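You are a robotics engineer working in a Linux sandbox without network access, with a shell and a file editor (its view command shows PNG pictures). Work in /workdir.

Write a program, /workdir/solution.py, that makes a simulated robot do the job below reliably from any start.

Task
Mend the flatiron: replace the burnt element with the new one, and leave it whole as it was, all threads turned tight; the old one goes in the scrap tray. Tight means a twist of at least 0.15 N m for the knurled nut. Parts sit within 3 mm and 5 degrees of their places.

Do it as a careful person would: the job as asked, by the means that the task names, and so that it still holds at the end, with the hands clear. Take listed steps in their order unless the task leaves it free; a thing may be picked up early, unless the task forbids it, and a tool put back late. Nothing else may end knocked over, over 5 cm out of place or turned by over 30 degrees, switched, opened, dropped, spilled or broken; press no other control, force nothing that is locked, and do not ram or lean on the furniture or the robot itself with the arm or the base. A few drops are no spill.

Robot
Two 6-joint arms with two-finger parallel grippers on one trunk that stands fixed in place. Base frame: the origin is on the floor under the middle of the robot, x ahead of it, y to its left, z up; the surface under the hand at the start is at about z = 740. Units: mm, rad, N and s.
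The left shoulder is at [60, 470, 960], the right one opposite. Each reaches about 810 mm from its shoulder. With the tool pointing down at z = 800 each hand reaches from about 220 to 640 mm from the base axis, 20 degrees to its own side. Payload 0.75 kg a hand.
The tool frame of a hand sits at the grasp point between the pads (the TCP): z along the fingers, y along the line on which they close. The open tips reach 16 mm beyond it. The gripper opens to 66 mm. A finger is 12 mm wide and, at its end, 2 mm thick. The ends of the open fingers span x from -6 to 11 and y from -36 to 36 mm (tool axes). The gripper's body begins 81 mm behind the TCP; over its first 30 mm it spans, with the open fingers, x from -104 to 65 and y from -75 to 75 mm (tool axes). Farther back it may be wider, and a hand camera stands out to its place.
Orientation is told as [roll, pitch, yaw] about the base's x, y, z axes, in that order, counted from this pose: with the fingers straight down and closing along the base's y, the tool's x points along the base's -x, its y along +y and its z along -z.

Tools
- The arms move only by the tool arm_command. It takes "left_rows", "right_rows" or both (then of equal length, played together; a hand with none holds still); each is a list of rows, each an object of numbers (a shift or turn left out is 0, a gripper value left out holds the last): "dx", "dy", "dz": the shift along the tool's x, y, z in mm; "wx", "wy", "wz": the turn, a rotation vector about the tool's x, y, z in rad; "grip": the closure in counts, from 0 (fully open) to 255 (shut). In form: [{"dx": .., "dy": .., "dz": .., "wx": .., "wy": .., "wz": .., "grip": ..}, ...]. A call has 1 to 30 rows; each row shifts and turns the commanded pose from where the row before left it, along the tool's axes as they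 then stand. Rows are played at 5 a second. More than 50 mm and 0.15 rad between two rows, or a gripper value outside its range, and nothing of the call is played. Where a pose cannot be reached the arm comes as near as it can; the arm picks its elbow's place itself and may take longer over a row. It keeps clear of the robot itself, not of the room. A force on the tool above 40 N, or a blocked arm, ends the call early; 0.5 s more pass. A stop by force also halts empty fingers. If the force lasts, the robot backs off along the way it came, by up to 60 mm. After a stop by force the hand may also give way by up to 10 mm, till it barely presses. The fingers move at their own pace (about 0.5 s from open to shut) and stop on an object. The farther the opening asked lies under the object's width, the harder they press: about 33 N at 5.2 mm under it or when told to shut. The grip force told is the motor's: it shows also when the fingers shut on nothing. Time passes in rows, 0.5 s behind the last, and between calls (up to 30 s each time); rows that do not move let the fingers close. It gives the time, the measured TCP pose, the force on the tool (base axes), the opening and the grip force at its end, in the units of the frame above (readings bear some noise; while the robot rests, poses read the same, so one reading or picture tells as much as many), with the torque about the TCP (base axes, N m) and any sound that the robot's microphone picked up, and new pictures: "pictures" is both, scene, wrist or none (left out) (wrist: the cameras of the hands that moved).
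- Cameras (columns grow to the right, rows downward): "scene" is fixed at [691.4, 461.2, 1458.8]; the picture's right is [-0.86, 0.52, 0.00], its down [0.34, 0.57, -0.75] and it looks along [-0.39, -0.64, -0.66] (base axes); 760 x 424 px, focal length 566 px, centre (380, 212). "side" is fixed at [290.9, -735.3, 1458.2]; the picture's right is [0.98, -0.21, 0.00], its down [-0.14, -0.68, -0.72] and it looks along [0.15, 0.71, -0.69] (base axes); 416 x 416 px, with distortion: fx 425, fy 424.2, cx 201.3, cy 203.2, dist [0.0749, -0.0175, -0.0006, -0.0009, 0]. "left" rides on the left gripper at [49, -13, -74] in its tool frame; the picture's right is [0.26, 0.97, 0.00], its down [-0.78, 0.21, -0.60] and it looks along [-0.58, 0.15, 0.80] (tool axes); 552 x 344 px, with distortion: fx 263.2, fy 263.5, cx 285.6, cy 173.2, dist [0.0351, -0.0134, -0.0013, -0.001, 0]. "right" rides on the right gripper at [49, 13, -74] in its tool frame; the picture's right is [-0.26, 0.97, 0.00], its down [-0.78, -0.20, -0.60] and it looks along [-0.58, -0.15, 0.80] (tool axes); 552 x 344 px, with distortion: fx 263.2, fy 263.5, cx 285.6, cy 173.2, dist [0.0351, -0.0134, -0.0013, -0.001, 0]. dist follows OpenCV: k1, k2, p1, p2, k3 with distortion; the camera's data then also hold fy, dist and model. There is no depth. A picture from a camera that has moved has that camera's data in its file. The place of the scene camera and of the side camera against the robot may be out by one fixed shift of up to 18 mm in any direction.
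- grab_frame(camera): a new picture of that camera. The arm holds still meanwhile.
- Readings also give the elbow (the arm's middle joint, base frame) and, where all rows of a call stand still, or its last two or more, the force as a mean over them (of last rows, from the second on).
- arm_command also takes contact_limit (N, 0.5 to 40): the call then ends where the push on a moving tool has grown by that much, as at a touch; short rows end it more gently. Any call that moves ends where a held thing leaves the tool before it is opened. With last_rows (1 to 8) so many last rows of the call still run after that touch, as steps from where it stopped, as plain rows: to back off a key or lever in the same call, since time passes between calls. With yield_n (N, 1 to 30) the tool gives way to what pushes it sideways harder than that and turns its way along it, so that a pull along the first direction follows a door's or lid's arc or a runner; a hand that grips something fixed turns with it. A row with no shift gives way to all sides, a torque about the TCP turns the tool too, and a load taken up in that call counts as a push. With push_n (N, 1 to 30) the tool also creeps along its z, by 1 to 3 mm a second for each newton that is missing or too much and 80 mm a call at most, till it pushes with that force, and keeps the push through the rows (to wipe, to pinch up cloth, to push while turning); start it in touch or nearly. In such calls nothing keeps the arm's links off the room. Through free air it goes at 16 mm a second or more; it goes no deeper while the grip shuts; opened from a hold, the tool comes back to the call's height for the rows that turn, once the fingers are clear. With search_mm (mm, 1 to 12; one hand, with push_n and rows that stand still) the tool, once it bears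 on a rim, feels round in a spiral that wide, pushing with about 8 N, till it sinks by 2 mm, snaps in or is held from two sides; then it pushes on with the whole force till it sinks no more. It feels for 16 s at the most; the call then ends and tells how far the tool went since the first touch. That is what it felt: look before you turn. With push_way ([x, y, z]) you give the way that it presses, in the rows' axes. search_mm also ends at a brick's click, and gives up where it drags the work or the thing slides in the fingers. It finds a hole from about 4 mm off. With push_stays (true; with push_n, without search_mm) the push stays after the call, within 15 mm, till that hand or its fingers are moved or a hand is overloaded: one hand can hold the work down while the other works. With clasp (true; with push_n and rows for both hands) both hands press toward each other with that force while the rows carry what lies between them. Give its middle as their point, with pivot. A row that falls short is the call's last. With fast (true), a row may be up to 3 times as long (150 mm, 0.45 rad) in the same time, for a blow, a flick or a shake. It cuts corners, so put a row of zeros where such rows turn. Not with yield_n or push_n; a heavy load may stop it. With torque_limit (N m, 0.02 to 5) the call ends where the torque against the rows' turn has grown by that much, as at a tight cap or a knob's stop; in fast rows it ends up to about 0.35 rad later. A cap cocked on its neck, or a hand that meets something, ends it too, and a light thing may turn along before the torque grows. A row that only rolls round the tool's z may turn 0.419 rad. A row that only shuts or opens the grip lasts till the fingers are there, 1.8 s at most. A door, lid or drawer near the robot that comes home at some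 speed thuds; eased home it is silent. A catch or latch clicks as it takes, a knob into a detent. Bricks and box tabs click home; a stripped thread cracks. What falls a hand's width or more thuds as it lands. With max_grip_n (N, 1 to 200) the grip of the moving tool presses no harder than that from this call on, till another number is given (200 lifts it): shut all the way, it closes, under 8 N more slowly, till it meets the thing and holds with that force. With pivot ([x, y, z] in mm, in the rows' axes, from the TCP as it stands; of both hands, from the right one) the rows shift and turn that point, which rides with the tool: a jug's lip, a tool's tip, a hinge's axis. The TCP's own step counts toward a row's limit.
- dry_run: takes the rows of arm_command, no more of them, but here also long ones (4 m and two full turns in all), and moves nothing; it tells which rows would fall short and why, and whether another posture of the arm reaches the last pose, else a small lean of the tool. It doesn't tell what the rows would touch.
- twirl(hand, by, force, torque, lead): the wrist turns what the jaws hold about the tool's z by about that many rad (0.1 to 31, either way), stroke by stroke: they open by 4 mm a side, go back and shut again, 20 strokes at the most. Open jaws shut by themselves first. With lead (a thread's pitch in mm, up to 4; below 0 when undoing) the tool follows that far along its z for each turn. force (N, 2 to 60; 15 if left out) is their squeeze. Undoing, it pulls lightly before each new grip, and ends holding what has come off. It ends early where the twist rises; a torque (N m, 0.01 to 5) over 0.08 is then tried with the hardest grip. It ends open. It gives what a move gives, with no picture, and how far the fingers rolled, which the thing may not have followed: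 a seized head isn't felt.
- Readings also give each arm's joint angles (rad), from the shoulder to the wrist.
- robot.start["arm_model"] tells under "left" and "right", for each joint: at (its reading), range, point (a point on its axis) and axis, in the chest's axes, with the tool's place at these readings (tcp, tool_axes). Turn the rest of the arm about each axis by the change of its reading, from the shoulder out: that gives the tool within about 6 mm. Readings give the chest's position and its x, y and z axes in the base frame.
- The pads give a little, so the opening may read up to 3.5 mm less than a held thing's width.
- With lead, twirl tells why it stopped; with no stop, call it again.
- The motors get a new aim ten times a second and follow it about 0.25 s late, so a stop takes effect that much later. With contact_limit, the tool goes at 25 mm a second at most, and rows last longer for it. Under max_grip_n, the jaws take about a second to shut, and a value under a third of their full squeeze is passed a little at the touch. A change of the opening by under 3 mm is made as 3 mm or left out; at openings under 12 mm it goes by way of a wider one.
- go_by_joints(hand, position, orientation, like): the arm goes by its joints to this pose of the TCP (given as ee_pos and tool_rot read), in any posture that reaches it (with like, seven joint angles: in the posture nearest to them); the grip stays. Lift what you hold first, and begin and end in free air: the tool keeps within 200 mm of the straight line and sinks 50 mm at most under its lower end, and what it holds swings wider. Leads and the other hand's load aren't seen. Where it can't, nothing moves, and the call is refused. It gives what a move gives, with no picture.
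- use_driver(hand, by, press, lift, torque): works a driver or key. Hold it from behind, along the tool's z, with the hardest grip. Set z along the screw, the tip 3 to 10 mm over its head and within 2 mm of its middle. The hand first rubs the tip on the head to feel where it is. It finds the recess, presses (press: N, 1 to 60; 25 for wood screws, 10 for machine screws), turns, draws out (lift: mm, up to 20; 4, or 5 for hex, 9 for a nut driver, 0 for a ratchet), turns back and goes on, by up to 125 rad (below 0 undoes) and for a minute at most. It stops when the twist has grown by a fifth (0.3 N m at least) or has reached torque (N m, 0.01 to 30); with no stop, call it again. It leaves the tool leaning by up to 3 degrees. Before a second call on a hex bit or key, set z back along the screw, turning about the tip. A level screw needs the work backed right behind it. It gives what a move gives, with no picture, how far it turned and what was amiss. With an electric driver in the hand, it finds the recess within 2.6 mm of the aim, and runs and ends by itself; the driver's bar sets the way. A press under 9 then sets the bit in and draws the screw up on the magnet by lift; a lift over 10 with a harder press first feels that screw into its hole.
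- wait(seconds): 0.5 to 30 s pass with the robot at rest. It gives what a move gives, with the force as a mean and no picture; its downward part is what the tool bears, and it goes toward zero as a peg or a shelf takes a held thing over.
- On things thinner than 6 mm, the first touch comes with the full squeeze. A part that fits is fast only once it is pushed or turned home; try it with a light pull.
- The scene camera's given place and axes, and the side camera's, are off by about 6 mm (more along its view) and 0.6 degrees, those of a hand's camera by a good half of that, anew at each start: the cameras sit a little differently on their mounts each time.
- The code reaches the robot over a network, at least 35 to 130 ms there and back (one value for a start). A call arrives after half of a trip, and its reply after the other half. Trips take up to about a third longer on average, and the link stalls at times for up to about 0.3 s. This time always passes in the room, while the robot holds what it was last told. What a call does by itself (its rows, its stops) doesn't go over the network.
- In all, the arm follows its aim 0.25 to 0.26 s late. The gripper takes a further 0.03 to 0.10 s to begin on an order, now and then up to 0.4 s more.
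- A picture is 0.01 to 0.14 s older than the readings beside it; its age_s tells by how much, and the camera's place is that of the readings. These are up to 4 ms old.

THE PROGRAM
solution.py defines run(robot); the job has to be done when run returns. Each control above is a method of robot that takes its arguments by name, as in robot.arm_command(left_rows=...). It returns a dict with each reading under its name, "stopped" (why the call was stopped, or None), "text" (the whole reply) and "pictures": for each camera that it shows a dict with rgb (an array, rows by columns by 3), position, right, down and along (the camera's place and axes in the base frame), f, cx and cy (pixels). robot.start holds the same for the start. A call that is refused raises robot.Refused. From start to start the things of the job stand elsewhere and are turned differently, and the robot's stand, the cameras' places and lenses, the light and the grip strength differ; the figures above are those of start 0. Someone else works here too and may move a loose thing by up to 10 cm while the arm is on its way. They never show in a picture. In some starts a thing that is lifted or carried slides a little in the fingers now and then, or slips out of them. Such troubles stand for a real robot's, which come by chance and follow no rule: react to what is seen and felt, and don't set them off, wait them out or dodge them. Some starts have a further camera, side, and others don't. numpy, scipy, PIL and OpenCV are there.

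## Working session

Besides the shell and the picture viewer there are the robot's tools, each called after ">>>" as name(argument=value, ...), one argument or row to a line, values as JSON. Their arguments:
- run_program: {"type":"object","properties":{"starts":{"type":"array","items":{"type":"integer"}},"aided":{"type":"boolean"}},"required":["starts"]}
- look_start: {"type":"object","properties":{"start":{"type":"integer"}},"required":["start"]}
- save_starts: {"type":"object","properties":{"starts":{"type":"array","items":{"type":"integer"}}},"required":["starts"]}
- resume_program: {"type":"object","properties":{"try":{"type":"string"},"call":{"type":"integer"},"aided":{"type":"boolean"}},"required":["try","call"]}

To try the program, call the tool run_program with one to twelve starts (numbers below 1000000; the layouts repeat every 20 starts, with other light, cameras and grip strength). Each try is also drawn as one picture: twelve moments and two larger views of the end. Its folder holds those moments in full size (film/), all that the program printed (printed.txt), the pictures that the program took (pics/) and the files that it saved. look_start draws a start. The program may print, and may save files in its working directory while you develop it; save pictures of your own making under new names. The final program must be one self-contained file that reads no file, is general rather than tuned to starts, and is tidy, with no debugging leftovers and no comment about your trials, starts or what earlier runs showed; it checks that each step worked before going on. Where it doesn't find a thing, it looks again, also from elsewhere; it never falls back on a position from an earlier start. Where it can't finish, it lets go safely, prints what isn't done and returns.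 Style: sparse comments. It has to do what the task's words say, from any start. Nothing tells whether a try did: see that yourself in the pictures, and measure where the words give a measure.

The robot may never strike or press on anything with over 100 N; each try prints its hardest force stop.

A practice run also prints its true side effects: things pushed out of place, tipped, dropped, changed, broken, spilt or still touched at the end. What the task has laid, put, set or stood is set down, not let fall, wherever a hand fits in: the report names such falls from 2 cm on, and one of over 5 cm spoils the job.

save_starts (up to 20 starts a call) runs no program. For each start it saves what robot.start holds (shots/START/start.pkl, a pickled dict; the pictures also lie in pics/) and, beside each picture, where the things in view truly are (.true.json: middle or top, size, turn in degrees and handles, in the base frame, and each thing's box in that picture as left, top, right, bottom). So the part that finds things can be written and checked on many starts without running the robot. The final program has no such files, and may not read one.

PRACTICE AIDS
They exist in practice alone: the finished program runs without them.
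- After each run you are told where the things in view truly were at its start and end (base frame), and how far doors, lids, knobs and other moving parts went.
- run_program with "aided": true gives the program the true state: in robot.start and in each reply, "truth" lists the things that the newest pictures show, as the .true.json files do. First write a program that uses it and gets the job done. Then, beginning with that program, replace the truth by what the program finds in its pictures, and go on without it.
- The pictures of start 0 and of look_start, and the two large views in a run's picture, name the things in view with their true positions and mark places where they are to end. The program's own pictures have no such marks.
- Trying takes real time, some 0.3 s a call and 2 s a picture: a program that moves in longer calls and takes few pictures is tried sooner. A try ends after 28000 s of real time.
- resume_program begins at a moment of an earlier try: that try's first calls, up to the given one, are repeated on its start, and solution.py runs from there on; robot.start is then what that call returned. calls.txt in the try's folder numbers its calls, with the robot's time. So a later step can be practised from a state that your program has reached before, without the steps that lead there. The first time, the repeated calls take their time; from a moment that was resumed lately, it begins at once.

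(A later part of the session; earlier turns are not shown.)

```bash
cd /workdir && cat dev/d_bench.py dev/devlog.py dev/e15.py dev/lg.sh
```

```text
# ---------------------------------------------------------------- the bench

SURFACE, CRUISE = 740.0, 130.0
EVERY_WAY = np.radians(np.arange(0, 360, 2.5))
CHOCKS = frame((24.5, -60, 0))  # where the board holds the iron
RESTING = spread(5, 1.5, 0.3, 4)
# Survey of the left hand, mirrored for the right: x and y looked at, heading, pitch, roll.
SURVEY = ((440, 220, 0.5, 0.1, -0.25), (440, 100, -0.2, -0.15, 0.0), (450, 0, -0.8, 0.4, 0.0),
          (420, 60, -1.05, 0.1, 0.3), (400, -20, -1.7, 0.35, -0.2), (420, 150, -2.3, -0.1, 0.2),
          (420, 200, -1.5, 0.0, 0.0))


class Bench:
    """What is known of the things on the board, and the means to look at them and move among them."""

    def __init__(self, robot):
        self.robot = robot
        self.arms = [Arm(robot, "left"), Arm(robot, "right")]
        self.board, self.tray = Thing("board", board_shape()), Thing("scrap tray", tray_shape())
        self.sole, self.plate = Thing("sole", sole_shape()), Thing("pressure plate", plate_shape())
        self.old, self.new = Thing("burnt element", element_shape(False)), Thing("new element", element_shape(True))
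        self.cover = Thing("cover", cover_shape())
        self.nuts = [Thing(name, nut_shape()) for name in ("front nut", "rear nut")]

    @property
    def scene(self):
        things = [self.tray, self.sole, self.old, self.new, self.plate, self.cover, *self.nuts]
        return [thing for thing in things if thing.pose is not None]

    @property
    def floor(self):
        return SURFACE + 12 if self.board.pose is None else self.board.pose[2, 3]

    def other(self, arm):
        return self.arms[1 - self.arms.index(arm)]

    def sunk(self, pts, margin, but=None):
        """How far the deepest point lies under the top of the board or of a thing within margin of it."""
        depth = self.floor - pts[:, 2].min()
        for thing in self.scene:
            local = apply(inv(thing.pose), pts)
            for planes in thing.shape.solids if thing is not but else ():
                out = local @ planes[:, :3].T + planes[:, 3]
                over = out[:, np.abs(planes[:, 2]) < 0.9].max(1) < margin
                depth = max(depth, -out[over, planes[:, 2].argmax()].min(initial=1e3))
        return depth

    def travel(self, arm, goal):
        """Goes up, across and down, so that the hand and its load pass over everything."""
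        start, pts, low = arm.pose, hand_points(arm.width), self.floor + 20
        if arm.load:
            pts = np.r_[pts, apply(arm.hold, arm.load.shape.footprint)]
        way = [between(start, goal, s) for s in np.linspace(0, 1, 25)]
        top = low + 22 + self.sunk(np.concatenate([apply(raised(T, low - T[2, 3]), pts) for T in way]), 15, arm.load)
        if not arm.load:
            top = max(top, self.floor + CRUISE)
        up, over = (arm.eased(raised(T, top - T[2, 3])) if T[2, 3] < top - 4 else T for T in (start, goal))
        stops = [up, over, goal]
        q, p = arm.real.ik(up, arm.q), arm.real.ik(over, arm.resting)
        if q is not None and p is not None and abs(q[5] - p[5]) > 2:
            stops.insert(1, frame(between(up, over, 0.5)[:3, 3], arm.real.fk((q + p) / 2)[:3, :3]))
        for before, stop in zip([start] + stops, stops):
            if stop is not before:
                arm.move(stop, 20 if arm.load else 35)

    def make_way(self, arm):
        """Sends the other arm to its rest."""
        other = self.other(arm)
        if apart(other.pose, other.rest)[0] > 60:
            self.travel(other, other.rest)

    def snap(self, arm):
        picture = self.robot.grab_frame(camera=arm.side)["pictures"][arm.side]
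        arm.tell(camera_pose(picture) @ inv(arm.told_mount))
        return View(arm, picture, self.arms)

    @staticmethod
    def viewpoint(arm, point, distance, heading, pitch=0.0, roll=0.0):
        """The pose from which the camera sees the point just over the gap between the fingers."""
        T = hand_pose(point, heading, pitch, roll)
        return T @ frame(-arm.mount[:3, 3] - distance * unit((-0.45, 0.12 * arm.outward, 0.88)))

    def look(self, arm, point, distance, headings):
        """Pictures of a point, one for each heading from which the arm can see it."""
        views = []
        for heading in headings:
            poses = (self.viewpoint(arm, point, distance, heading, pitch) for pitch in np.arange(0, 0.9, 0.1))
            pose = next((T for T in (raised(T, max(0, self.floor + CRUISE - T[2, 3])) for T in poses)
                         if arm.reaches(T)), None)
            if pose is not None:
                self.make_way(arm)
                self.travel(arm, pose)
                if arm.width < 60 and not arm.load:
                    arm.grip(66)
                views.append(self.snap(arm))
        return views

    def search(self, thing, views, centre, radius, feet, yaws=EVERY_WAY, room=RESTING):
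        """Sets the thing to the pose near centre that suits the pictures best, if any suits them well."""
        poses = [T for foot in feet for T in candidates(views, thing.shape, foot, centre, radius, yaws)]
        others = [other for other in self.scene if other is not thing]
        trials = [Thing(thing.name, thing.shape, T) for T in poses + [thing.pose] * (thing.pose is not None)]
        for trial in trials:
            adjust(views, {trial: room}, others, loose=STEADY)
        near = lambda a, b: a.pose is not None and np.hypot(*(a.pose - b.pose)[:2, 3]) < 15
        taken = [other for other in others if not near(thing, other) and other.shape.grip]
        trials = [trial for trial in trials if trial.seen > min(0.4 * len(thing.shape.points), 90)
                  and not any(near(trial, other) for other in taken)]
        best = max(trials, key=lambda trial: trial.score, default=None)
        if best is None or best.score < 0.5:
            return False
        thing.pose, thing.score = best.pose, best.score
        return True

    def fit_camera(self, arm, views):
        """Finds the camera's place on the hand from the fingers, which alone stay sharp in the mean picture."""
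        mean = copy.copy(views[0])
        mean.tones, mean.hands = np.mean([view.tones for view in views], 0), []
        tool = arm.real.fk(mean.q)
        tips = Thing("fingertips", fingertips_shape(), tool)
        adjust([mean], {tips: spread(5, 5, 0.35, 0.35)}, reaches=(30, 25, 20, 15, 12, 10, 8, 6, 5, 4, 3, 2, 2),
               loose=STEADY)
        if tips.score < 0.7:
            raise Trouble(f"the {arm.side} camera does not show its fingers")
        arm.expected[12:] = twist(inv(tips.pose) @ tool, np.eye(4))
        arm.calibrate(arm.expected.copy())

    def survey(self):
        """Calibrates both arms by what their cameras share, and finds everything."""
        views = []
        for arm in self.arms:
            self.make_way(arm)
            arm.grip(66)
            own, s = [], arm.outward
            for x, y, heading, pitch, roll in SURVEY:
                self.travel(arm, arm.eased(self.viewpoint(arm, (x, y * s, SURFACE), 320, heading * s, pitch, roll * s)))
                own.append(self.snap(arm))
            self.fit_camera(arm, own)
            views += own
        adjust(views, {}, reaches=(60, 40, 25, 15, 10, 6, 4, 3, 2, 1.5), marks=Marks(views), arms=self.arms)
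        if not any(self.search(self.cover, views, (450, 0), 300, [SURFACE + 22 + dz], room=spread(5, 8, 1, 4))
                   for dz in (0, 14, -14)):
            raise Trouble("the iron was not found")
        middle, floor, yaw = self.cover.pose[:3, 3], self.cover.pose[2, 3] - 10, yaw_of(self.cover.pose)
        for arm in self.arms[::-1]:
            views += self.look(arm, middle + UP * 30, 200, arm.bearing(middle) + arm.outward * np.array([0.6, -0.6]))
        self.board.pose = self.cover.pose @ inv(CHOCKS) @ frame((0, 0, -10))
        self.search(self.board, views, middle, 130, [floor], [yaw], spread(10, 3, 1, 3))
        self.search(self.new, views, middle, 350, [floor + 10], room=spread(5, 5, 1, 4))
        self.search(self.tray, views, middle, 350, [floor], EVERY_WAY[:72], spread(5, 3, 1, 4))
        flats = [thing for thing in (self.board, self.cover, self.new) if thing.pose is not None]
        for thing in flats:
            thing.pose = flat(*thing.pose[:3, 3], yaw_of(thing.pose))
        adjust(views, {thing: spread(5, 5, 0.02, 2) for thing in flats}, self.scene, (6, 4, 3, 2, 2, 1.5, 1.5, 1.5),
               Marks(views), self.arms)
        if self.board.score < 0.4:
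            raise Trouble("the board was not found")
        return views


# ---- dev only
import pickle,time,os,traceback
np.set_printoptions(precision=2,suppress=True,linewidth=190)
LOGF=open('log.txt','w'); LOG=[]; T0=time.time(); CALLS=[0]; LAST=[{}]
def say(*a): print(*a,file=LOGF,flush=True)
def pose6(T): return np.r_[T[:3,3],Rotation.from_matrix(T[:3,:3]).as_euler('xyz',degrees=True)] if T is not None else None
def truth(d,name): return [(x.get('centre'),x.get('yaw'),x.get('tilt')) for x in d.get('truth',[]) if x['name']==name]
def show(A,tag=''):
    e=A.pose[:3,3]-A.goal[:3,3]
    say(f'#{CALLS[0]} {time.time()-T0:.0f}s t={A.reply["t"]}',tag,A.side[0],'p',A.pose[:3,3].round(1),'e',e.round(1),np.degrees(rotvec(A.pose@inv(A.goal))).round(1),'F',A.force,'T',A.torque,'w',A.width,A.reply[A.side+'_grip_force'],A.reply['stopped'] or '', A.reply.get('sound') or '')
class Counted:
    def __init__(s,r): s.r=r; s.start=r.start; s.Refused=r.Refused
    def __getattr__(s,k):
        f=getattr(s.r,k)
        def g(*a,**kw): CALLS[0]+=1; LAST[0]=f(*a,**kw); return LAST[0]
        return g
_send=Arm.send
def send(self,rows,**o):
    try: _send(self,rows,**o)
    finally: show(self,f'{len(rows)}r')
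Arm.send=send
_snap=Bench.snap
def snap(self,arm):
    before=arm.pose; v=_snap(self,arm); v.n=CALLS[0]; os.makedirs('v',exist_ok=True)
    pickle.dump(dict(side=arm.side,pic=dict(rgb=v.rgb,f=v.focal[0],fy=v.focal[1],cx=v.centre[0]+.5,cy=v.centre[1]+.5,dist=v.dist),hands={a.side:(a.q,a.width,a.load and a.load.name,a.hold) for a in self.arms},truth=LAST[0].get('truth'),cal={a.side:(a.errors,a.expected,a.told_mount) for a in self.arms},poses={t.name:t.pose for t in self.scene+[self.board]}),open(f'v/{v.n:04d}.pkl','wb'))
    say(f'#{v.n} snap',arm.side,twist(arm.pose,before)[:3].round(1)); return v
Bench.snap=snap
_search=Bench.search
def search(self,thing,views,*a,**k):
    t=time.time(); old=thing.pose; ok=_search(self,thing,views,*a,**k)
    say('  search',thing.name,[v.n for v in views][-4:],ok,pose6(thing.pose),round(thing.score,2),'moved',None if old is None else twist(thing.pose,old)[:3].round(1),f'{time.time()-t:.1f}s'); return ok
Bench.search=search
def checkpoint(job,name):
    rs=[(x,x.robot) for x in [job,*job.arms]]
    for x,r in rs: x.robot=None
    st={k:v for k,v in job.__dict__.items()}
    def plain(o): return {k:(v.__dict__ if isinstance(v,Chain) else v.name if isinstance(v,Thing) else v) for k,v in o.__dict__.items() if k not in('shape','robot','reply')}
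    pickle.dump(dict(calls=CALLS[0],arms=[plain(a) for a in job.arms],things={t.name:plain(t) for t in job.scene+[job.board]},job=dict(fitted=[t.name for t in job.fitted],screwed=[t.name for t in job.screwed],undone={t.name:v for t,v in job.undone.items()},lane=job.lane)),open(f'ck_{name}.pkl','wb'))
    for x,r in rs: x.robot=r
    say(f'==== checkpoint {name} at call {CALLS[0]}, {time.time()-T0:.0f}s')
def restore(cls,robot,path):
    now=robot.start; robot.start=pickle.load(open('/workdir/shots/1/start.pkl','rb')); job=cls(robot); robot.start=now
    ck=pickle.load(open(path,'rb')); CALLS[0]=ck['calls']
    things={t.name:t for t in [job.board,job.tray,job.sole,job.old,job.new,job.plate,job.cover,*job.nuts]}
    for n,d in ck['things'].items(): things[n].__dict__.update(d)
    if 'job' in ck:
        d=ck['job']; job.fitted={things[n] for n in d['fitted']}; job.screwed={things[n] for n in d['screwed']}; job.undone={things[n]:v for n,v in d['undone'].items()}; job.lane=d['lane']
    for a,d in zip(job.arms,ck['arms']):
        for k,v in d.items():
            if k in('chain','real'): c=copy.copy(a.chain); c.__dict__=dict(v); v=c
            if k=='load' and v: v=things[v]
            setattr(a,k,v)
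        a.read(now)
    return job
def showcal(job):
    for a in job.arms: say('  cal',a.errors*([57.3]*6+([1]*3+[57.3]*3)*2))
def rel(job,t): return pose6(inv(job.sole.pose)@t.pose) if job.sole.pose is not None else pose6(t.pose)
def tr():
    return ' '.join(f"{x['name'][:9]}{x.get('centre')}{x.get('yaw')}/{x.get('tilt')}" for x in LAST[0].get('truth',[]) if x['name'] in('new element','pressure plate','iron cover','knurled nut','burnt element','sole plate')).replace('.0','').replace(', ',',')
def wrapm(name,after):
    f=getattr(Job,name)
    def g(self,*a,**k):
        t=time.time(); r=f(self,*a,**k); say('  '+name,*after(self,r,*a),f'{time.time()-t:.1f}s'); return r
    setattr(Job,name,g)
if 'Job' in globals():
    wrapm('refit',lambda J,r,views,free,*a:([v.n for v in views],r,*[f'{t.name} {t.score:.2f}/{t.seen:.0f} {pose6(t.pose) if t is J.sole else rel(J,t)}' for t in free],tr()))
    wrapm('plan',lambda J,r,t,g:(t.name,round(r[0],2),r[1] and r[1].side,r[1] and pose6(r[2])[3:].round(),r[1] and pose6(r[3])[[0,1,2,5]].round()))
    wrapm('offset',lambda J,r,t:(t.name,np.round(r,2)))
    _trim=Arm.trim
    def trim(s,goal,marks,*a):
        _trim(s,goal,marks,*a); say('  trim',(apply(s.pose,marks)-apply(goal,marks)).round(2).tolist())
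    Arm.trim=trim
    wrapm('strokes',lambda J,r,a,n,*_:(round(r,2),'undone',round(J.undone[n],2),'lag6',np.degrees(a.q-a.order)[5].round(1),[(x['centre'],x.get('yaw')) for x in LAST[0].get('truth',[]) if x['name']=='knurled nut']))
    wrapm('thread',lambda J,r,*a:(r,)); wrapm('comes_off',lambda J,r,*a:(r,))
    for n in('approach','clasp','lift','release','set_down','watch','recover'): wrapm(n,lambda J,r,*a:())
JF=open('joints.txt','w')
_follow=Arm.follow
def follow(s,path,free=True):
    q0,o0=s.q.copy(),s.order.copy()
    try: _follow(s,path,free)
    finally: print(CALLS[0],int(s.side=='right'),int(free),{'pressure plate':5,'cover':2.5}.get(s.load and s.load.name,0),*np.r_[q0,o0,path[-1],s.order,s.q,s.force,s.torque].round(5),file=JF,flush=True)
Arm.follow=follow
def play(J,first=0,last=99):
    try:
        for k,(text,step) in enumerate(J.steps()):
            if first<=k<=last:
                say('==== step',k,text); J.persist(step); checkpoint(J,str(k))
        print('done')
    except Exception as e: say(traceback.format_exc()); print('failed at',k,text,repr(e))
def run(robot):
    J=restore(Job,Counted(robot),'/workdir/runs/023_start1/ck_9.pkl'); L,R=J.arms; CALLS[0]=489
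    def go(rows,**o):
        r=J.robot.arm_command(right_rows=rows,**o); R.read(r)
        say('RES',[{k:round(v,2) for k,v in x.items()} for x in rows][0],'yaw',round(math.degrees(yaw_of(R.pose)),1),R.pose[:3,3].round(1),'Tz',R.torque[2],'F',R.force,R.width,r['right_grip_force'],[(x['centre'],x['yaw']) for x in r['truth'] if x['name'] in('knurled nut','sole plate') and x['centre'][2]>770],r['stopped'],r.get('sound'))
    at=0
    for k in range(4):
        go([jaws(30)]+[{'wz':(-.45-at)/3}]*3+[{},jaws(0),{}]); at=-.45
        for i in range(9):
            go([{'wz':.1},{},{}]); at+=.1
#!/bin/sh
# compact log view: lg.sh run from to
sed -n "/$2/,/${3:-NEVER}/p" /workdir/runs/$1/log.txt | sed -E 's/ (new eleme|iron cove|knurled n|burnt ele|sole plat|pressure )\[.*([0-9.]+s)$//; s/  +/ /g; s/\[ /[/g; s/ \]/]/g' | grep -v "snap\|^ plan\|^ offset" | cut -c1-${W:-150}
```

```bash
cd /workdir && cat dev/c_shapes.py dev/c_vision.py
```

```text
# ---------------------------------------------------------------- shapes

# How the inside of an edge differs from its outside, in the terms of View.tones.
DARK, COOL, WARM, RED, ANY = (-1, 0, 0), (0, 1, 0), (0, -1, 0), (0, 0, 1), (0, 0, 0)
PALE, METAL = (0.7, -0.3, -0.6), (-0.3, 1, 0)


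def solid(pts, shrink=0.0):
    """Outward planes of the convex hull of the points."""
    planes = spatial.ConvexHull(np.array(pts, float)).equations
    return planes[np.unique(planes.round(3), axis=0, return_index=True)[1]] + [0, 0, 0, shrink]


def box(xs, ys, zs):
    return [(x, y, z) for x in xs for y in ys for z in zs]


def oblong(x0, x1, half, z):
    return np.array([(x0, -half, z), (x1, -half, z), (x1, half, z), (x0, half, z)], float)


def circle(x, radius, z, n=16):
    a = np.arange(n) * 2 * math.pi / n
    return np.c_[x + radius * np.cos(a), radius * np.sin(a), np.full(n, z)]


def boat(heel, nose, halves, z):
    side = np.c_[[heel, -62, -22, 2, 28, 54, 80, 105, nose], halves, np.full(9, z)]
    return np.r_[side * [1, -1, 1], side[::-1]]


def level(pts, z):
    return np.asarray(pts) * [1, 1, 0] + UP * z


class Shape:
    """Edge points with their directions and tones, and convex solids that hide what lies behind them."""

    def __init__(self, outline, grip=None, flare=1.0):
        self.outline, self.grip = outline, grip
        rim = np.linspace(outline, np.roll(outline, 1, 0), 5, endpoint=False).reshape(-1, 3)
        self.footprint = level(np.concatenate([rim * flare * k for k in (1, 0.6, 0.2)]), 0)
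        self.points = self.along = self.out = self.tones = np.zeros((0, 3))
        self.radius = self.wall = self.limit = np.zeros(0)
        self.solids = []

    def add(self, points, along, tone, out=None, radius=0.0, wall=0.0, limit=99.0):
        """With a radius the points are a rod's axis. Where a wall of that height faces the camera, its foot
        is the edge. The edge is sought only where the search is narrower than limit (mm)."""
        along = np.broadcast_to(unit(along), points.shape)
        out = np.cross(along, UP) if out is None else out
        self.points, self.along = np.r_[self.points, points], np.r_[self.along, along]
        self.out = np.r_[self.out, np.broadcast_to(out, points.shape)]
        self.tones = np.r_[self.tones, np.broadcast_to(tone, points.shape)]
        self.radius = np.r_[self.radius, np.full(len(points), radius)]
        self.wall = np.r_[self.wall, np.full(len(points), wall)]
        self.limit = np.r_[self.limit, np.full(len(points), limit)]

    def line(self, a, b, tone, gap=4.0, **options):
        a, b = np.array(a, float), np.array(b, float)
        n = max(1, round(np.linalg.norm(b - a) / gap))
        self.add(a + (np.arange(n)[:, None] + 0.5) / n * (b - a), b - a, tone, **options)

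    def loop(self, corners, tone, gap=4.0, **options):
        for a, b in zip(corners, np.roll(corners, -1, 0)):
            self.line(a, b, tone, gap, **options)

    def ring(self, x, radius, z, tone, n=16, **options):
        self.add(circle(x, radius, z, n), np.cross(UP, circle(0, 1, 0, n)), tone, **options)

    def rod(self, a, b, radius, tone, gap=3.0, **options):
        for side in (radius, -radius):
            self.line(a, b, tone, gap, radius=side, **options)

    def block(self, pts, low, high):
        self.solids.append(solid(np.r_[level(pts, low), level(pts, high)], 0.6))


# The parts of the iron: x runs to the nose from midway between the studs, z up from the part's foot.
STUDS, STUD_TOP, KNOB = (77.4, -77.4), 55.0, -39.3

# Where a part is taken, where that point lies between the pads, its width and weight, and how the hand may stand.
Grip = namedtuple("Grip", "point pad width opening weight headings rolls")
LENGTHWISE, ROUND = (0.0, math.pi), np.radians(np.arange(0, 360, 15))
BY_KNOB = Grip((KNOB, 0, 15), (2.7, 0, 8), 16.7, 34, 0.3, ROUND, [0])
BY_RIB = Grip((3.5, 0, 17.5), (2.7, 0, 8), 11.6, 32, 4.9, LENGTHWISE, [0])
BY_HANDLE = Grip((1.5, 0, 75), (2.7, 0, 3), 18.7, 42, 2.5, LENGTHWISE, np.arange(-5, 6) / 10)
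BY_KNURL = Grip((0, 0, 10), (0.7, 0, 9.5), 20.3, 32, 0.2, ROUND, [0])


def sole_shape():
    s = Shape(boat(-101.5, 130, [47.3, 52.2, 53.6, 51.9, 47.4, 40.2, 30, 16.8, 1.1], 9))
    s.loop(s.outline, COOL)
    for x in STUDS:
        s.rod((x, 0, 20), (x, 0, 42), 2.65, ANY, limit=3)
        s.rod((x, 0, 43), (x, 0, 53), 2.85, ANY, 2, limit=3)
        s.block(circle(x, 2.8, 0, 6), 10, STUD_TOP)
    s.block(s.outline, 0, 9)
    return s


def element_shape(new):
    s = Shape(boat(-93.5, 113.4, [40.2, 43.5, 44.9, 43.4, 39, 31.5, 21, 8, 3.2], 2), BY_KNOB)
    s.loop(s.outline, PALE if new else DARK, 3, wall=1.5)
    s.ring(KNOB, 8.9, 21, COOL if new else ANY, 20, wall=19, limit=99 if new else 3)
    for x in STUDS:
        s.ring(x, 3.3, 2, DARK if new else ANY, 12, limit=3)
    for x in np.arange(-88.5, 70, 5):
        for side in (1, -1):
            for end in (1, -1):
                s.line((x + 1.1 * end, 14 * side, 2), (x + 1.1 * end, (28 - x / 8) * side, 2), METAL if new else DARK,
                       15, out=(end, 0, 0), limit=1.6)
    s.block(s.outline, 0, 2)
    s.block(circle(KNOB, 8.5, 0, 8), 2, 21)
    return s


def plate_shape():
    s = Shape(boat(-94.2, 115, [41, 44.4, 45.8, 44.3, 39.7, 32.2, 21.6, 8.7, 2.8], 6), BY_RIB)
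    s.loop(s.outline, DARK, 3, wall=5)
    s.ring(KNOB, 10, 6, ANY, limit=2)
    for x in STUDS:
        s.ring(x, 3.6, 6, DARK, 12, limit=3)
    s.loop(oblong(-22.5, 27, 5.7, 21), ANY, limit=2)
    s.block(s.outline, 0, 6)
    s.block(oblong(-22.5, 27, 5.7, 0), 6, 21)
    return s


def cover_shape():
    s = Shape(boat(-96.4, 118.8, [43, 46.8, 48.2, 46.6, 42, 34.7, 24.3, 11.2, 3], 31), BY_HANDLE, (1.08, 1.12, 1))
    s.loop(s.outline, COOL, 3)
    s.loop(oblong(-51.7, 51.7, 13.6, 35), DARK, wall=3)
    s.rod((-26, 0, 75), (26, 0, 75), 8.6, DARK, 5)
    s.solids.append(solid(np.r_[s.outline, level(s.outline, -3) * (1.09, 1.13, 1)], 0.6))
    s.block(oblong(-48, 48, 8, 0), 68, 83)
    for x in (-42, 42):
        s.block(circle(x, 10, 0, 8), 36, 76)
    return s


def nut_shape():
    s = Shape(circle(0, 10.9, 15.7, 8), BY_KNURL)
    s.ring(0, 10.9, 15.7, WARM, 24, wall=11.5)
    s.ring(0, 3.3, 15.2, DARK, 16, limit=5)
    s.block(s.outline, 4, 15.7)
    return s


def board_shape():
    s = Shape(oblong(-310, 310, 145, 0))
    s.loop(s.outline, WARM, 8)
    return s


def tray_shape():
    s = Shape(oblong(-123.5, 123.5, 61.5, 21))
    s.loop(s.outline, RED, 6, wall=15)
    for a, b in zip(s.outline, np.roll(s.outline, -1, 0)):
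        s.block([a, b, a * (0.96, 0.92, 1), b * (0.96, 0.92, 1)], 0, 21)
    return s


def fingertips_shape():
    s = Shape(oblong(-2, 7, 33, 16))
    for side in (1, -1):
        for a, b, out, gap in (((-1.8, 33, 16), (7.2, 33, 16), (0, 0, 1), 0.9),
                               ((-13.3, 36.2, -15), (-1.8, 33, 16), (-1, 0, 0), 3.3),
                               ((7.2, 37.7, 16), (13.4, 51.3, -15), (0, side, 0), 3.3)):
            s.line(np.multiply(a, (1, side, 1)), np.multiply(b, (1, side, 1)), DARK, gap, out=out)
    return s


def hand_points(width):
    """Points on the outside of a hand, in its tool frame."""
    w, sections = width / 2, np.array([(-2, 8, 4, 16), (-13, 14, 18, -15), (-17, 19, 32, -35)])
    sections = np.r_[np.linspace(*sections[:2], 5), np.linspace(*sections[1:], 4)[1:]]
    fingers = [box(np.linspace(x0, x1, 4), (-w - y, -w - y / 2, -w, w, w + y / 2, w + y), (z,))
               for x0, x1, y, z in sections]
    palm = box(np.linspace(-104, 65, 9), np.linspace(-75, 75, 8), (-81, -110, -140))
    return np.concatenate(fingers + [box((-20, 0, 22), np.linspace(-75, 75, 11), (-55,)), palm,
                                     box((35, 52, 70), np.linspace(-30, 30, 5), (-68,))])


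FINGER = [solid(box((-3, 9), (-0.5, 4), (17,)) + box((-14, 15), (2, 20), (-15,)) + box((-20, 20), (2, 46), (-50,))),
          solid(box((-20, 22), (5, 60), (-38, -80)))]
PALM = solid(box((-104, 65), (-75, 75), (-70, -260)))


# ---------------------------------------------------------------- pictures

class View:
    """A wrist picture, its camera pose, and where both hands were."""

    def __init__(self, arm, picture, hands):
        self.arm, self.q, self.nudge = arm, arm.q, np.zeros(6)
        self.hands = [(hand, hand.q, hand.width) for hand in hands]
        self.rgb = picture["rgb"]
        self.focal = np.array([picture["f"], picture.get("fy", picture["f"])])
        self.centre = np.array([picture["cx"], picture["cy"]]) - 0.5
        self.dist = np.array(picture.get("dist", np.zeros(5)), float)
        self.size = np.array(self.rgb.shape[1::-1])
        # Brightness, blue against red, and red against green; the last two ignore shadows.
        r, g, b = np.moveaxis(cv2.GaussianBlur(self.rgb.astype(np.float32), (0, 0), 0.7) + 12, 2, 0)
        total = r + g + b
        self.tones = np.dstack([np.sqrt(total / 191), 3 * (b - r) / total, 3 * (r - g) / total])

    @property
    def pose(self):
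        return twisted(self.arm.real.fk(self.q) @ self.arm.mount, self.nudge)

    def project(self, pts):
        """Pixels of the points, how they change with the points, and which are in the picture."""
        T = self.pose
        p = (pts - T[:3, 3]) @ T[:3, :3]
        z = np.maximum(p[:, 2:], 5.0)
        n = p[:, :2] / z
        r2 = np.minimum((n ** 2).sum(1, keepdims=True), 2.0)
        k1, k2, p1, p2 = self.dist[:4]
        gain = 1 + k1 * r2 + k2 * r2 ** 2
        uv = (n * (gain + 2 * (n @ [p2, p1])[:, None]) + r2 * [p2, p1]) * self.focal + self.centre
        J = np.concatenate([np.broadcast_to(np.eye(2), (len(n), 2, 2)), -n[:, :, None]], 2)
        J = J * (gain * self.focal / z)[:, :, None] @ T[:3, :3].T
        return uv, J, (p[:, 2] > 20) & (uv > 3).all(1) & (uv < self.size - 4).all(1)

    def rays(self, uv):
        K = np.array([[self.focal[0], 0, self.centre[0]], [0, self.focal[1], self.centre[1]], [0, 0, 1]])
        n = cv2.undistortPoints(np.asarray(uv, float).reshape(-1, 1, 2), K, self.dist).reshape(-1, 2)
        return unit(np.c_[n, np.ones(len(n))]) @ self.pose[:3, :3].T

    def clear(self, pts, things=()):
        """Which points neither the hands nor the things hide."""
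        solids = [(thing.pose, planes) for thing in things for planes in thing.shape.solids]
        for hand, q, width in self.hands:
            tool = hand.real.fk(q)
            for side in (1, -1):
                finger = tool @ np.diag([1, side, 1, 1]) @ frame((0, width / 2, 0))
                solids += [(finger, planes) for planes in FINGER]
            if hand is not self.arm:
                solids.append((tool, PALM))
        eye, free = self.pose[:3, 3], np.ones(len(pts), bool)
        for T, planes in solids:
            normals = planes[:, :3] @ T[:3, :3].T
            out = normals @ (eye - T[:3, 3]) + planes[:, 3]
            slope = (pts - eye) @ normals.T
            t = -out / np.where(np.abs(slope) < 1e-9, 1e-9, slope)
            enter, leave = np.where(slope < 0, t, 0).max(1), np.where(slope < 0, 1, t).min(1)
            free &= enter >= np.minimum(leave, 1)
        return free

    def sample(self, uv):
        uv = uv.astype(np.float32)
        return cv2.remap(self.tones, uv[..., 0], uv[..., 1], cv2.INTER_LINEAR, borderMode=cv2.BORDER_REPLICATE)

    def edges(self, thing, things, reach):
        """For the visible edge points of a thing: their step in tone across the edge, every half pixel."""
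        shape, T = thing.shape, thing.pose
        pts, along, out = apply(T, shape.points), shape.along @ T[:3, :3].T, shape.out @ T[:3, :3].T
        sight = pts - self.pose[:3, 3]
        aside = shape.radius[:, None] * unit(np.cross(along, sight) + 1e-9)
        down = np.outer(shape.wall * ((sight * out).sum(1) < 0), -T[:3, 2])
        pts, out = pts + aside + down, np.where(aside.any(1, keepdims=True), aside, out)
        uv, J, ok = self.project(pts)
        ok &= self.clear(pts, things) & (shape.limit * np.linalg.norm(J[:, 0], axis=1) > reach)
        index = np.flatnonzero(ok)
        if len(index) == 0:
            return None
        pts, uv, J, tone = pts[ok], uv[ok], J[ok], shape.tones[ok]
        along, out = (np.einsum("nij,nj->ni", J, v[ok]) for v in (along, out))
        along = unit(along)
        normal = along[:, ::-1] * [1, -1]
        normal *= np.where((normal * out).sum(1, keepdims=True) < 0, -1, 1)
        steps = np.arange(-2 * reach - 2, 2 * reach + 3) / 2
        line = uv[:, None] + steps[:, None] * normal[:, None]
        profile = sum(self.sample(line + k * along[:, None]) for k in (-1, 0, 1)) / 3
        step = profile[:, :-2] - profile[:, 2:]
        signed = np.einsum("nsc,nc->ns", step, tone)
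        response = np.where(tone.any(1, keepdims=True), signed, np.linalg.norm(step, axis=2))
        return index, pts, np.einsum("ni,nij->nj", normal, J), steps[1:-1], response

    def match(self, thing, things, reach):
        """Edge points, their pixel shift per mm, the way to the edge found nearby, and its weight."""
        found = self.edges(thing, things, reach)
        if found is None:
            return np.zeros(0, int), np.zeros((0, 3)), np.zeros((0, 3)), np.zeros(0), np.zeros(0)
        index, pts, gain, steps, response = found
        left, mid, right = response[:, :-2], response[:, 1:-1], response[:, 2:]
        strength = np.maximum(mid - 0.012, 0)
        strength = strength / (strength + 0.04) * ((mid >= left) & (mid > right))
        best = np.arange(len(mid)), (strength * np.exp(-2 * (steps[1:-1] / reach) ** 2)).argmax(1)
        bend = np.maximum(2 * mid - left - right, 1e-6)[best]
        miss = steps[1:-1][best[1]] + np.clip((right - left)[best] / bend, -1, 1) / 4
        return index, pts, gain, miss, strength[best]


class Thing:
    """A shape at a pose; spread says how far (mm, rad) a fit may take it from where it was expected."""

    def __init__(self, name, shape, pose=None):
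        self.name, self.shape, self.pose = name, shape, pose
        self.score = self.seen = 0


def lever(gain, pts, T):
    return np.concatenate([gain, np.cross(pts - T[:3, 3], gain)], -1)


def spread(side, height, tilt, yaw):
    return np.r_[side, side, height, np.radians([tilt, tilt, yaw])]


VIEW_SPREAD, STEADY = spread(0.35, 0.35, 0.08, 0.08), 0.01
ARM_SPREAD = np.r_[np.radians([1.2, 1.2, 1.2, 3, 3, 4]), spread(5, 3, 0.5, 0.5), spread(0.3, 0.3, 0.35, 0.35)]


def adjust(views, free, scene=(), reaches=(6, 4, 3, 2, 2, 1.5, 1.5), marks=None, arms=(), loose=1.0):
    """Fits the things in free (thing: spread) and the cameras to the pictures, and with arms their errors too."""
    things, scene = list(free), list({*scene, *free})
    nv, size = len(views), 6 * (len(views) + len(free))
    priors = [thing.pose for thing in things]
    sigma = np.concatenate([np.outer(np.broadcast_to(loose, nv), VIEW_SPREAD).ravel()] + [free[t] for t in things]
                           + [ARM_SPREAD] * len(arms))
    for reach in reaches:
        H, g = np.zeros((size, size)), np.zeros(size)
        poses = [view.pose for view in views]
        for k, thing in enumerate(things):
            hits, seen = np.zeros((2, nv))
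            for i, view in enumerate(views):
                _, pts, gain, miss, weight = view.match(thing, scene, reach)
                hits[i], seen[i] = ((weight > 0.15) & (np.abs(miss) < 0.9)).sum(), len(pts)
                weight = weight / (1 + (miss / (0.3 * reach)) ** 2) ** 2 / max(0.6, 0.3 * reach) ** 2
                J = np.c_[-lever(gain, pts, poses[i]), lever(gain, pts, thing.pose)]
                cols = np.r_[6 * i:6 * i + 6, 6 * (nv + k):6 * (nv + k) + 6]
                H[np.ix_(cols, cols)] += J.T * weight @ J
                g[cols] += J.T @ (weight * miss)
            thing.seen = seen.sum()
            thing.score = (hits / (seen + 30)).sum() / max((seen / (seen + 30)).sum(), 1e-6)
        if marks:
            marks.add(H, g, views, reach)
        B = np.eye(size, len(sigma))
        for i, (view, T) in enumerate(zip(views, poses)):
            if view.arm in arms:
                at = size + 18 * arms.index(view.arm)
                B[6 * i:6 * i + 6, at:at + 18] = view.arm.sway(view.q, T[:3, 3])
        now = np.concatenate([view.nudge for view in views]
                             + [twist(t.pose, p) for t, p in zip(things, priors)]
                             + [arm.errors - arm.expected for arm in arms])
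        d = np.linalg.solve(B.T @ H @ B + np.diag(sigma ** -2), B.T @ g - now / sigma ** 2)
        for i, view in enumerate(views):
            view.nudge = view.nudge + d[6 * i:6 * i + 6]
        for k, thing in enumerate(things):
            thing.pose = twisted(thing.pose, d[6 * (nv + k):6 * (nv + k) + 6])
        for arm, e in zip(arms, d[size:].reshape(-1, 18)):
            arm.calibrate(arm.errors + e)
        if marks:
            marks.follow((B @ d)[:6 * nv])


class Marks:
    """Spots of texture that several pictures share."""

    def __init__(self, views):
        sift, found = cv2.SIFT_create(nfeatures=1000, contrastThreshold=0.012), []
        for view in views:
            keys, text = sift.detectAndCompute(cv2.cvtColor(view.rgb, cv2.COLOR_RGB2GRAY), None)
            if len(keys) < 8:
                found.append((np.zeros((0, 2)), np.zeros((0, 3)), np.zeros((0, 128))))
                continue
            uv = np.array([key.pt for key in keys]) - 0.25
            rays = view.rays(uv)
            ok = view.clear(view.pose[:3, 3] + 500 * rays)
            found.append((uv[ok], rays[ok], np.sqrt(text / text.sum(1, keepdims=True))[ok]))
        first = np.cumsum([0] + [len(f[0]) for f in found])
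        links = [first[[i, j]] + pair for i in range(len(views)) for j in range(i)
                 for pair in self.pairs(views[i], views[j], found[i], found[j])]
        if len(links) < 60:
            raise Trouble("the pictures share too little texture to calibrate the arms")
        graph = sparse.coo_matrix((np.ones(len(links)), np.array(links).T), (first[-1],) * 2)
        track = sparse.csgraph.connected_components(graph, directed=False)[1]
        owner = np.repeat(np.arange(len(views)), np.diff(first))
        uv, rays = (np.concatenate([f[k] for f in found]) for k in (0, 1))
        eyes = np.array([view.pose[:3, 3] for view in views])[owner]
        seen, points = [], []
        for label in np.flatnonzero(np.bincount(track) > 1):
            k = np.flatnonzero(track == label)
            across = np.eye(3) - rays[k, :, None] * rays[k, None]
            if len(set(owner[k])) == len(k) and np.linalg.eigvalsh(across.mean(0))[0] > 0.004:
                point = np.linalg.solve(across.sum(0), np.einsum("nij,nj->i", across, eyes[k]))
                if ((point - eyes[k]) * rays[k]).sum(1).min() > 60:
                    seen += [(owner[m], len(points), m) for m in k]
                    points.append(point)
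        self.view, self.point, keep = np.array(seen).T
        self.uv, self.points = uv[keep], np.array(points)

    @staticmethod
    def pairs(a, b, found_a, found_b):
        (_, rays_a, text_a), (_, rays_b, text_b) = found_a, found_b
        if min(len(rays_a), len(rays_b)) < 12:
            return []
        A, B = a.pose, b.pose
        gap = np.sqrt(np.maximum(2 - 2 * text_a @ text_b.T, 0))
        j, two = gap.argmin(1), np.partition(gap, 1, axis=1)
        i = np.flatnonzero((two[:, 0] < 0.8 * two[:, 1]) & (gap.argmin(0)[j] == np.arange(len(j))))
        across = np.cross(rays_a[i], rays_b[j[i]])
        i = i[np.abs(across @ (A - B)[:3, 3]) < 60 * np.linalg.norm(across, axis=1)]
        if len(i) < 12:
            return []
        p, q = rays_a[i] @ A[:3, :3], rays_b[j[i]] @ B[:3, :3]
        good = cv2.findEssentialMat(p[:, :2] / p[:, 2:], q[:, :2] / q[:, 2:], np.eye(3), cv2.RANSAC, 0.999, 0.004)[1]
        i = i[good.ravel() > 0] if good is not None else i[:0]
        return np.c_[i, j[i]] if len(i) >= 10 else []

    def add(self, H, g, views, reach):
        """Adds what the marks say about the cameras, with the marks themselves solved for."""
        n, size = len(self.points), 6 * len(views)
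        own, pull, mixed = np.tile(1e-5 * np.eye(3), (n, 1, 1)), np.zeros((n, 3)), np.zeros((n, 3, size))
        errors = []
        for i, view in enumerate(views):
            rows = self.view == i
            k, cols = self.point[rows], slice(6 * i, 6 * i + 6)
            uv, J, _ = view.project(self.points[k])
            miss = self.uv[rows] - uv
            errors.append(np.linalg.norm(miss, axis=1))
            weight = (1 / (1 + (errors[-1] / (0.5 * reach)) ** 2) / max(0.6, 0.1 * reach) ** 2)[:, None, None]
            C = -lever(J, self.points[k, None], view.pose)
            H[cols, cols] += np.einsum("nai,naj->ij", weight * C, C)
            g[cols] += np.einsum("nai,na->i", weight * C, miss)
            own[k] += np.einsum("nai,naj->nij", weight * J, J)
            pull[k] += np.einsum("nai,na->ni", weight * J, miss)
            mixed[k, :, cols] = np.einsum("nai,naj->nij", weight * J, C)
        self.error = np.median(np.concatenate(errors))
        self.drift, self.give = np.linalg.solve(own, pull[..., None])[..., 0], np.linalg.solve(own, mixed)
        H[:size, :size] -= mixed.reshape(-1, size).T @ self.give.reshape(-1, size)
        g[:size] -= mixed.reshape(-1, size).T @ self.drift.ravel()

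    def follow(self, moves):
        self.points = self.points + self.drift - self.give @ moves


def candidates(views, shape, foot, centre, radius, yaws, count=3):
    """Level poses within radius of centre at which the pictures show the shape's outline, best first."""
    top, size = shape.outline[0, 2], np.linalg.norm(shape.outline[:, :2], axis=1).max()
    cell = 1.0 if size < 30 else 2.0 if size < 200 else 3.0
    use = (np.abs(shape.points[:, 2] - top) < 4.5) & (shape.limit > 4) & shape.tones.any(1)
    half, n = math.ceil(size / cell) + 1, math.ceil(radius / cell)
    axis = np.arange(-n - half, n + half + 1) * cell
    grid = np.stack(np.meshgrid(centre[0] + axis, centre[1] + axis, [foot + top], indexing="ij"), -1).reshape(-1, 3)
    tones = np.unique(shape.tones[use], axis=0)
    field, weight = np.zeros((len(tones), len(axis), len(axis), 2), np.float32), 0.5
    for view in views:
        uv, _, ok = view.project(grid)
        ok[ok] = view.clear(grid[ok])
        ok = ndimage.binary_erosion(ok.reshape(len(axis), -1), iterations=3)
        plan = cv2.GaussianBlur(view.sample(uv.reshape(len(axis), -1, 2)), (0, 0), 0.9)
        for f, tone in zip(field, tones):
            slope = np.stack(np.gradient(plan @ tone), -1)
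            f -= slope / (np.linalg.norm(slope, axis=2, keepdims=True) + 0.025) * ok[..., None]
        weight = weight + ok[..., None]
    field /= weight
    scores = np.zeros((len(yaws), 2 * n + 1, 2 * n + 1), np.float32)
    for score, yaw in zip(scores, yaws):
        R = rot((0, 0, yaw))
        for f, tone in zip(field, tones):
            k = use & (shape.tones == tone).all(1)
            template = np.zeros((2 * half + 1, 2 * half + 1, 2), np.float32)
            cells = np.round(shape.points[k] @ R[:2].T / cell).astype(int) + half
            np.add.at(template, tuple(cells.T), shape.out[k] @ R[:2].T)
            score += cv2.matchTemplate(f, template, cv2.TM_CCORR)
    best, poses = scores.max(0), []
    for _ in range(count):
        i, j = np.unravel_index(best.argmax(), best.shape)
        yaw = yaws[scores[:, i, j].argmax()]
        poses.append(flat(centre[0] + (i - n) * cell, centre[1] + (j - n) * cell, foot, yaw))
        best[max(0, i - 6):i + 7, max(0, j - 6):j + 7] = -np.inf
    return poses
```

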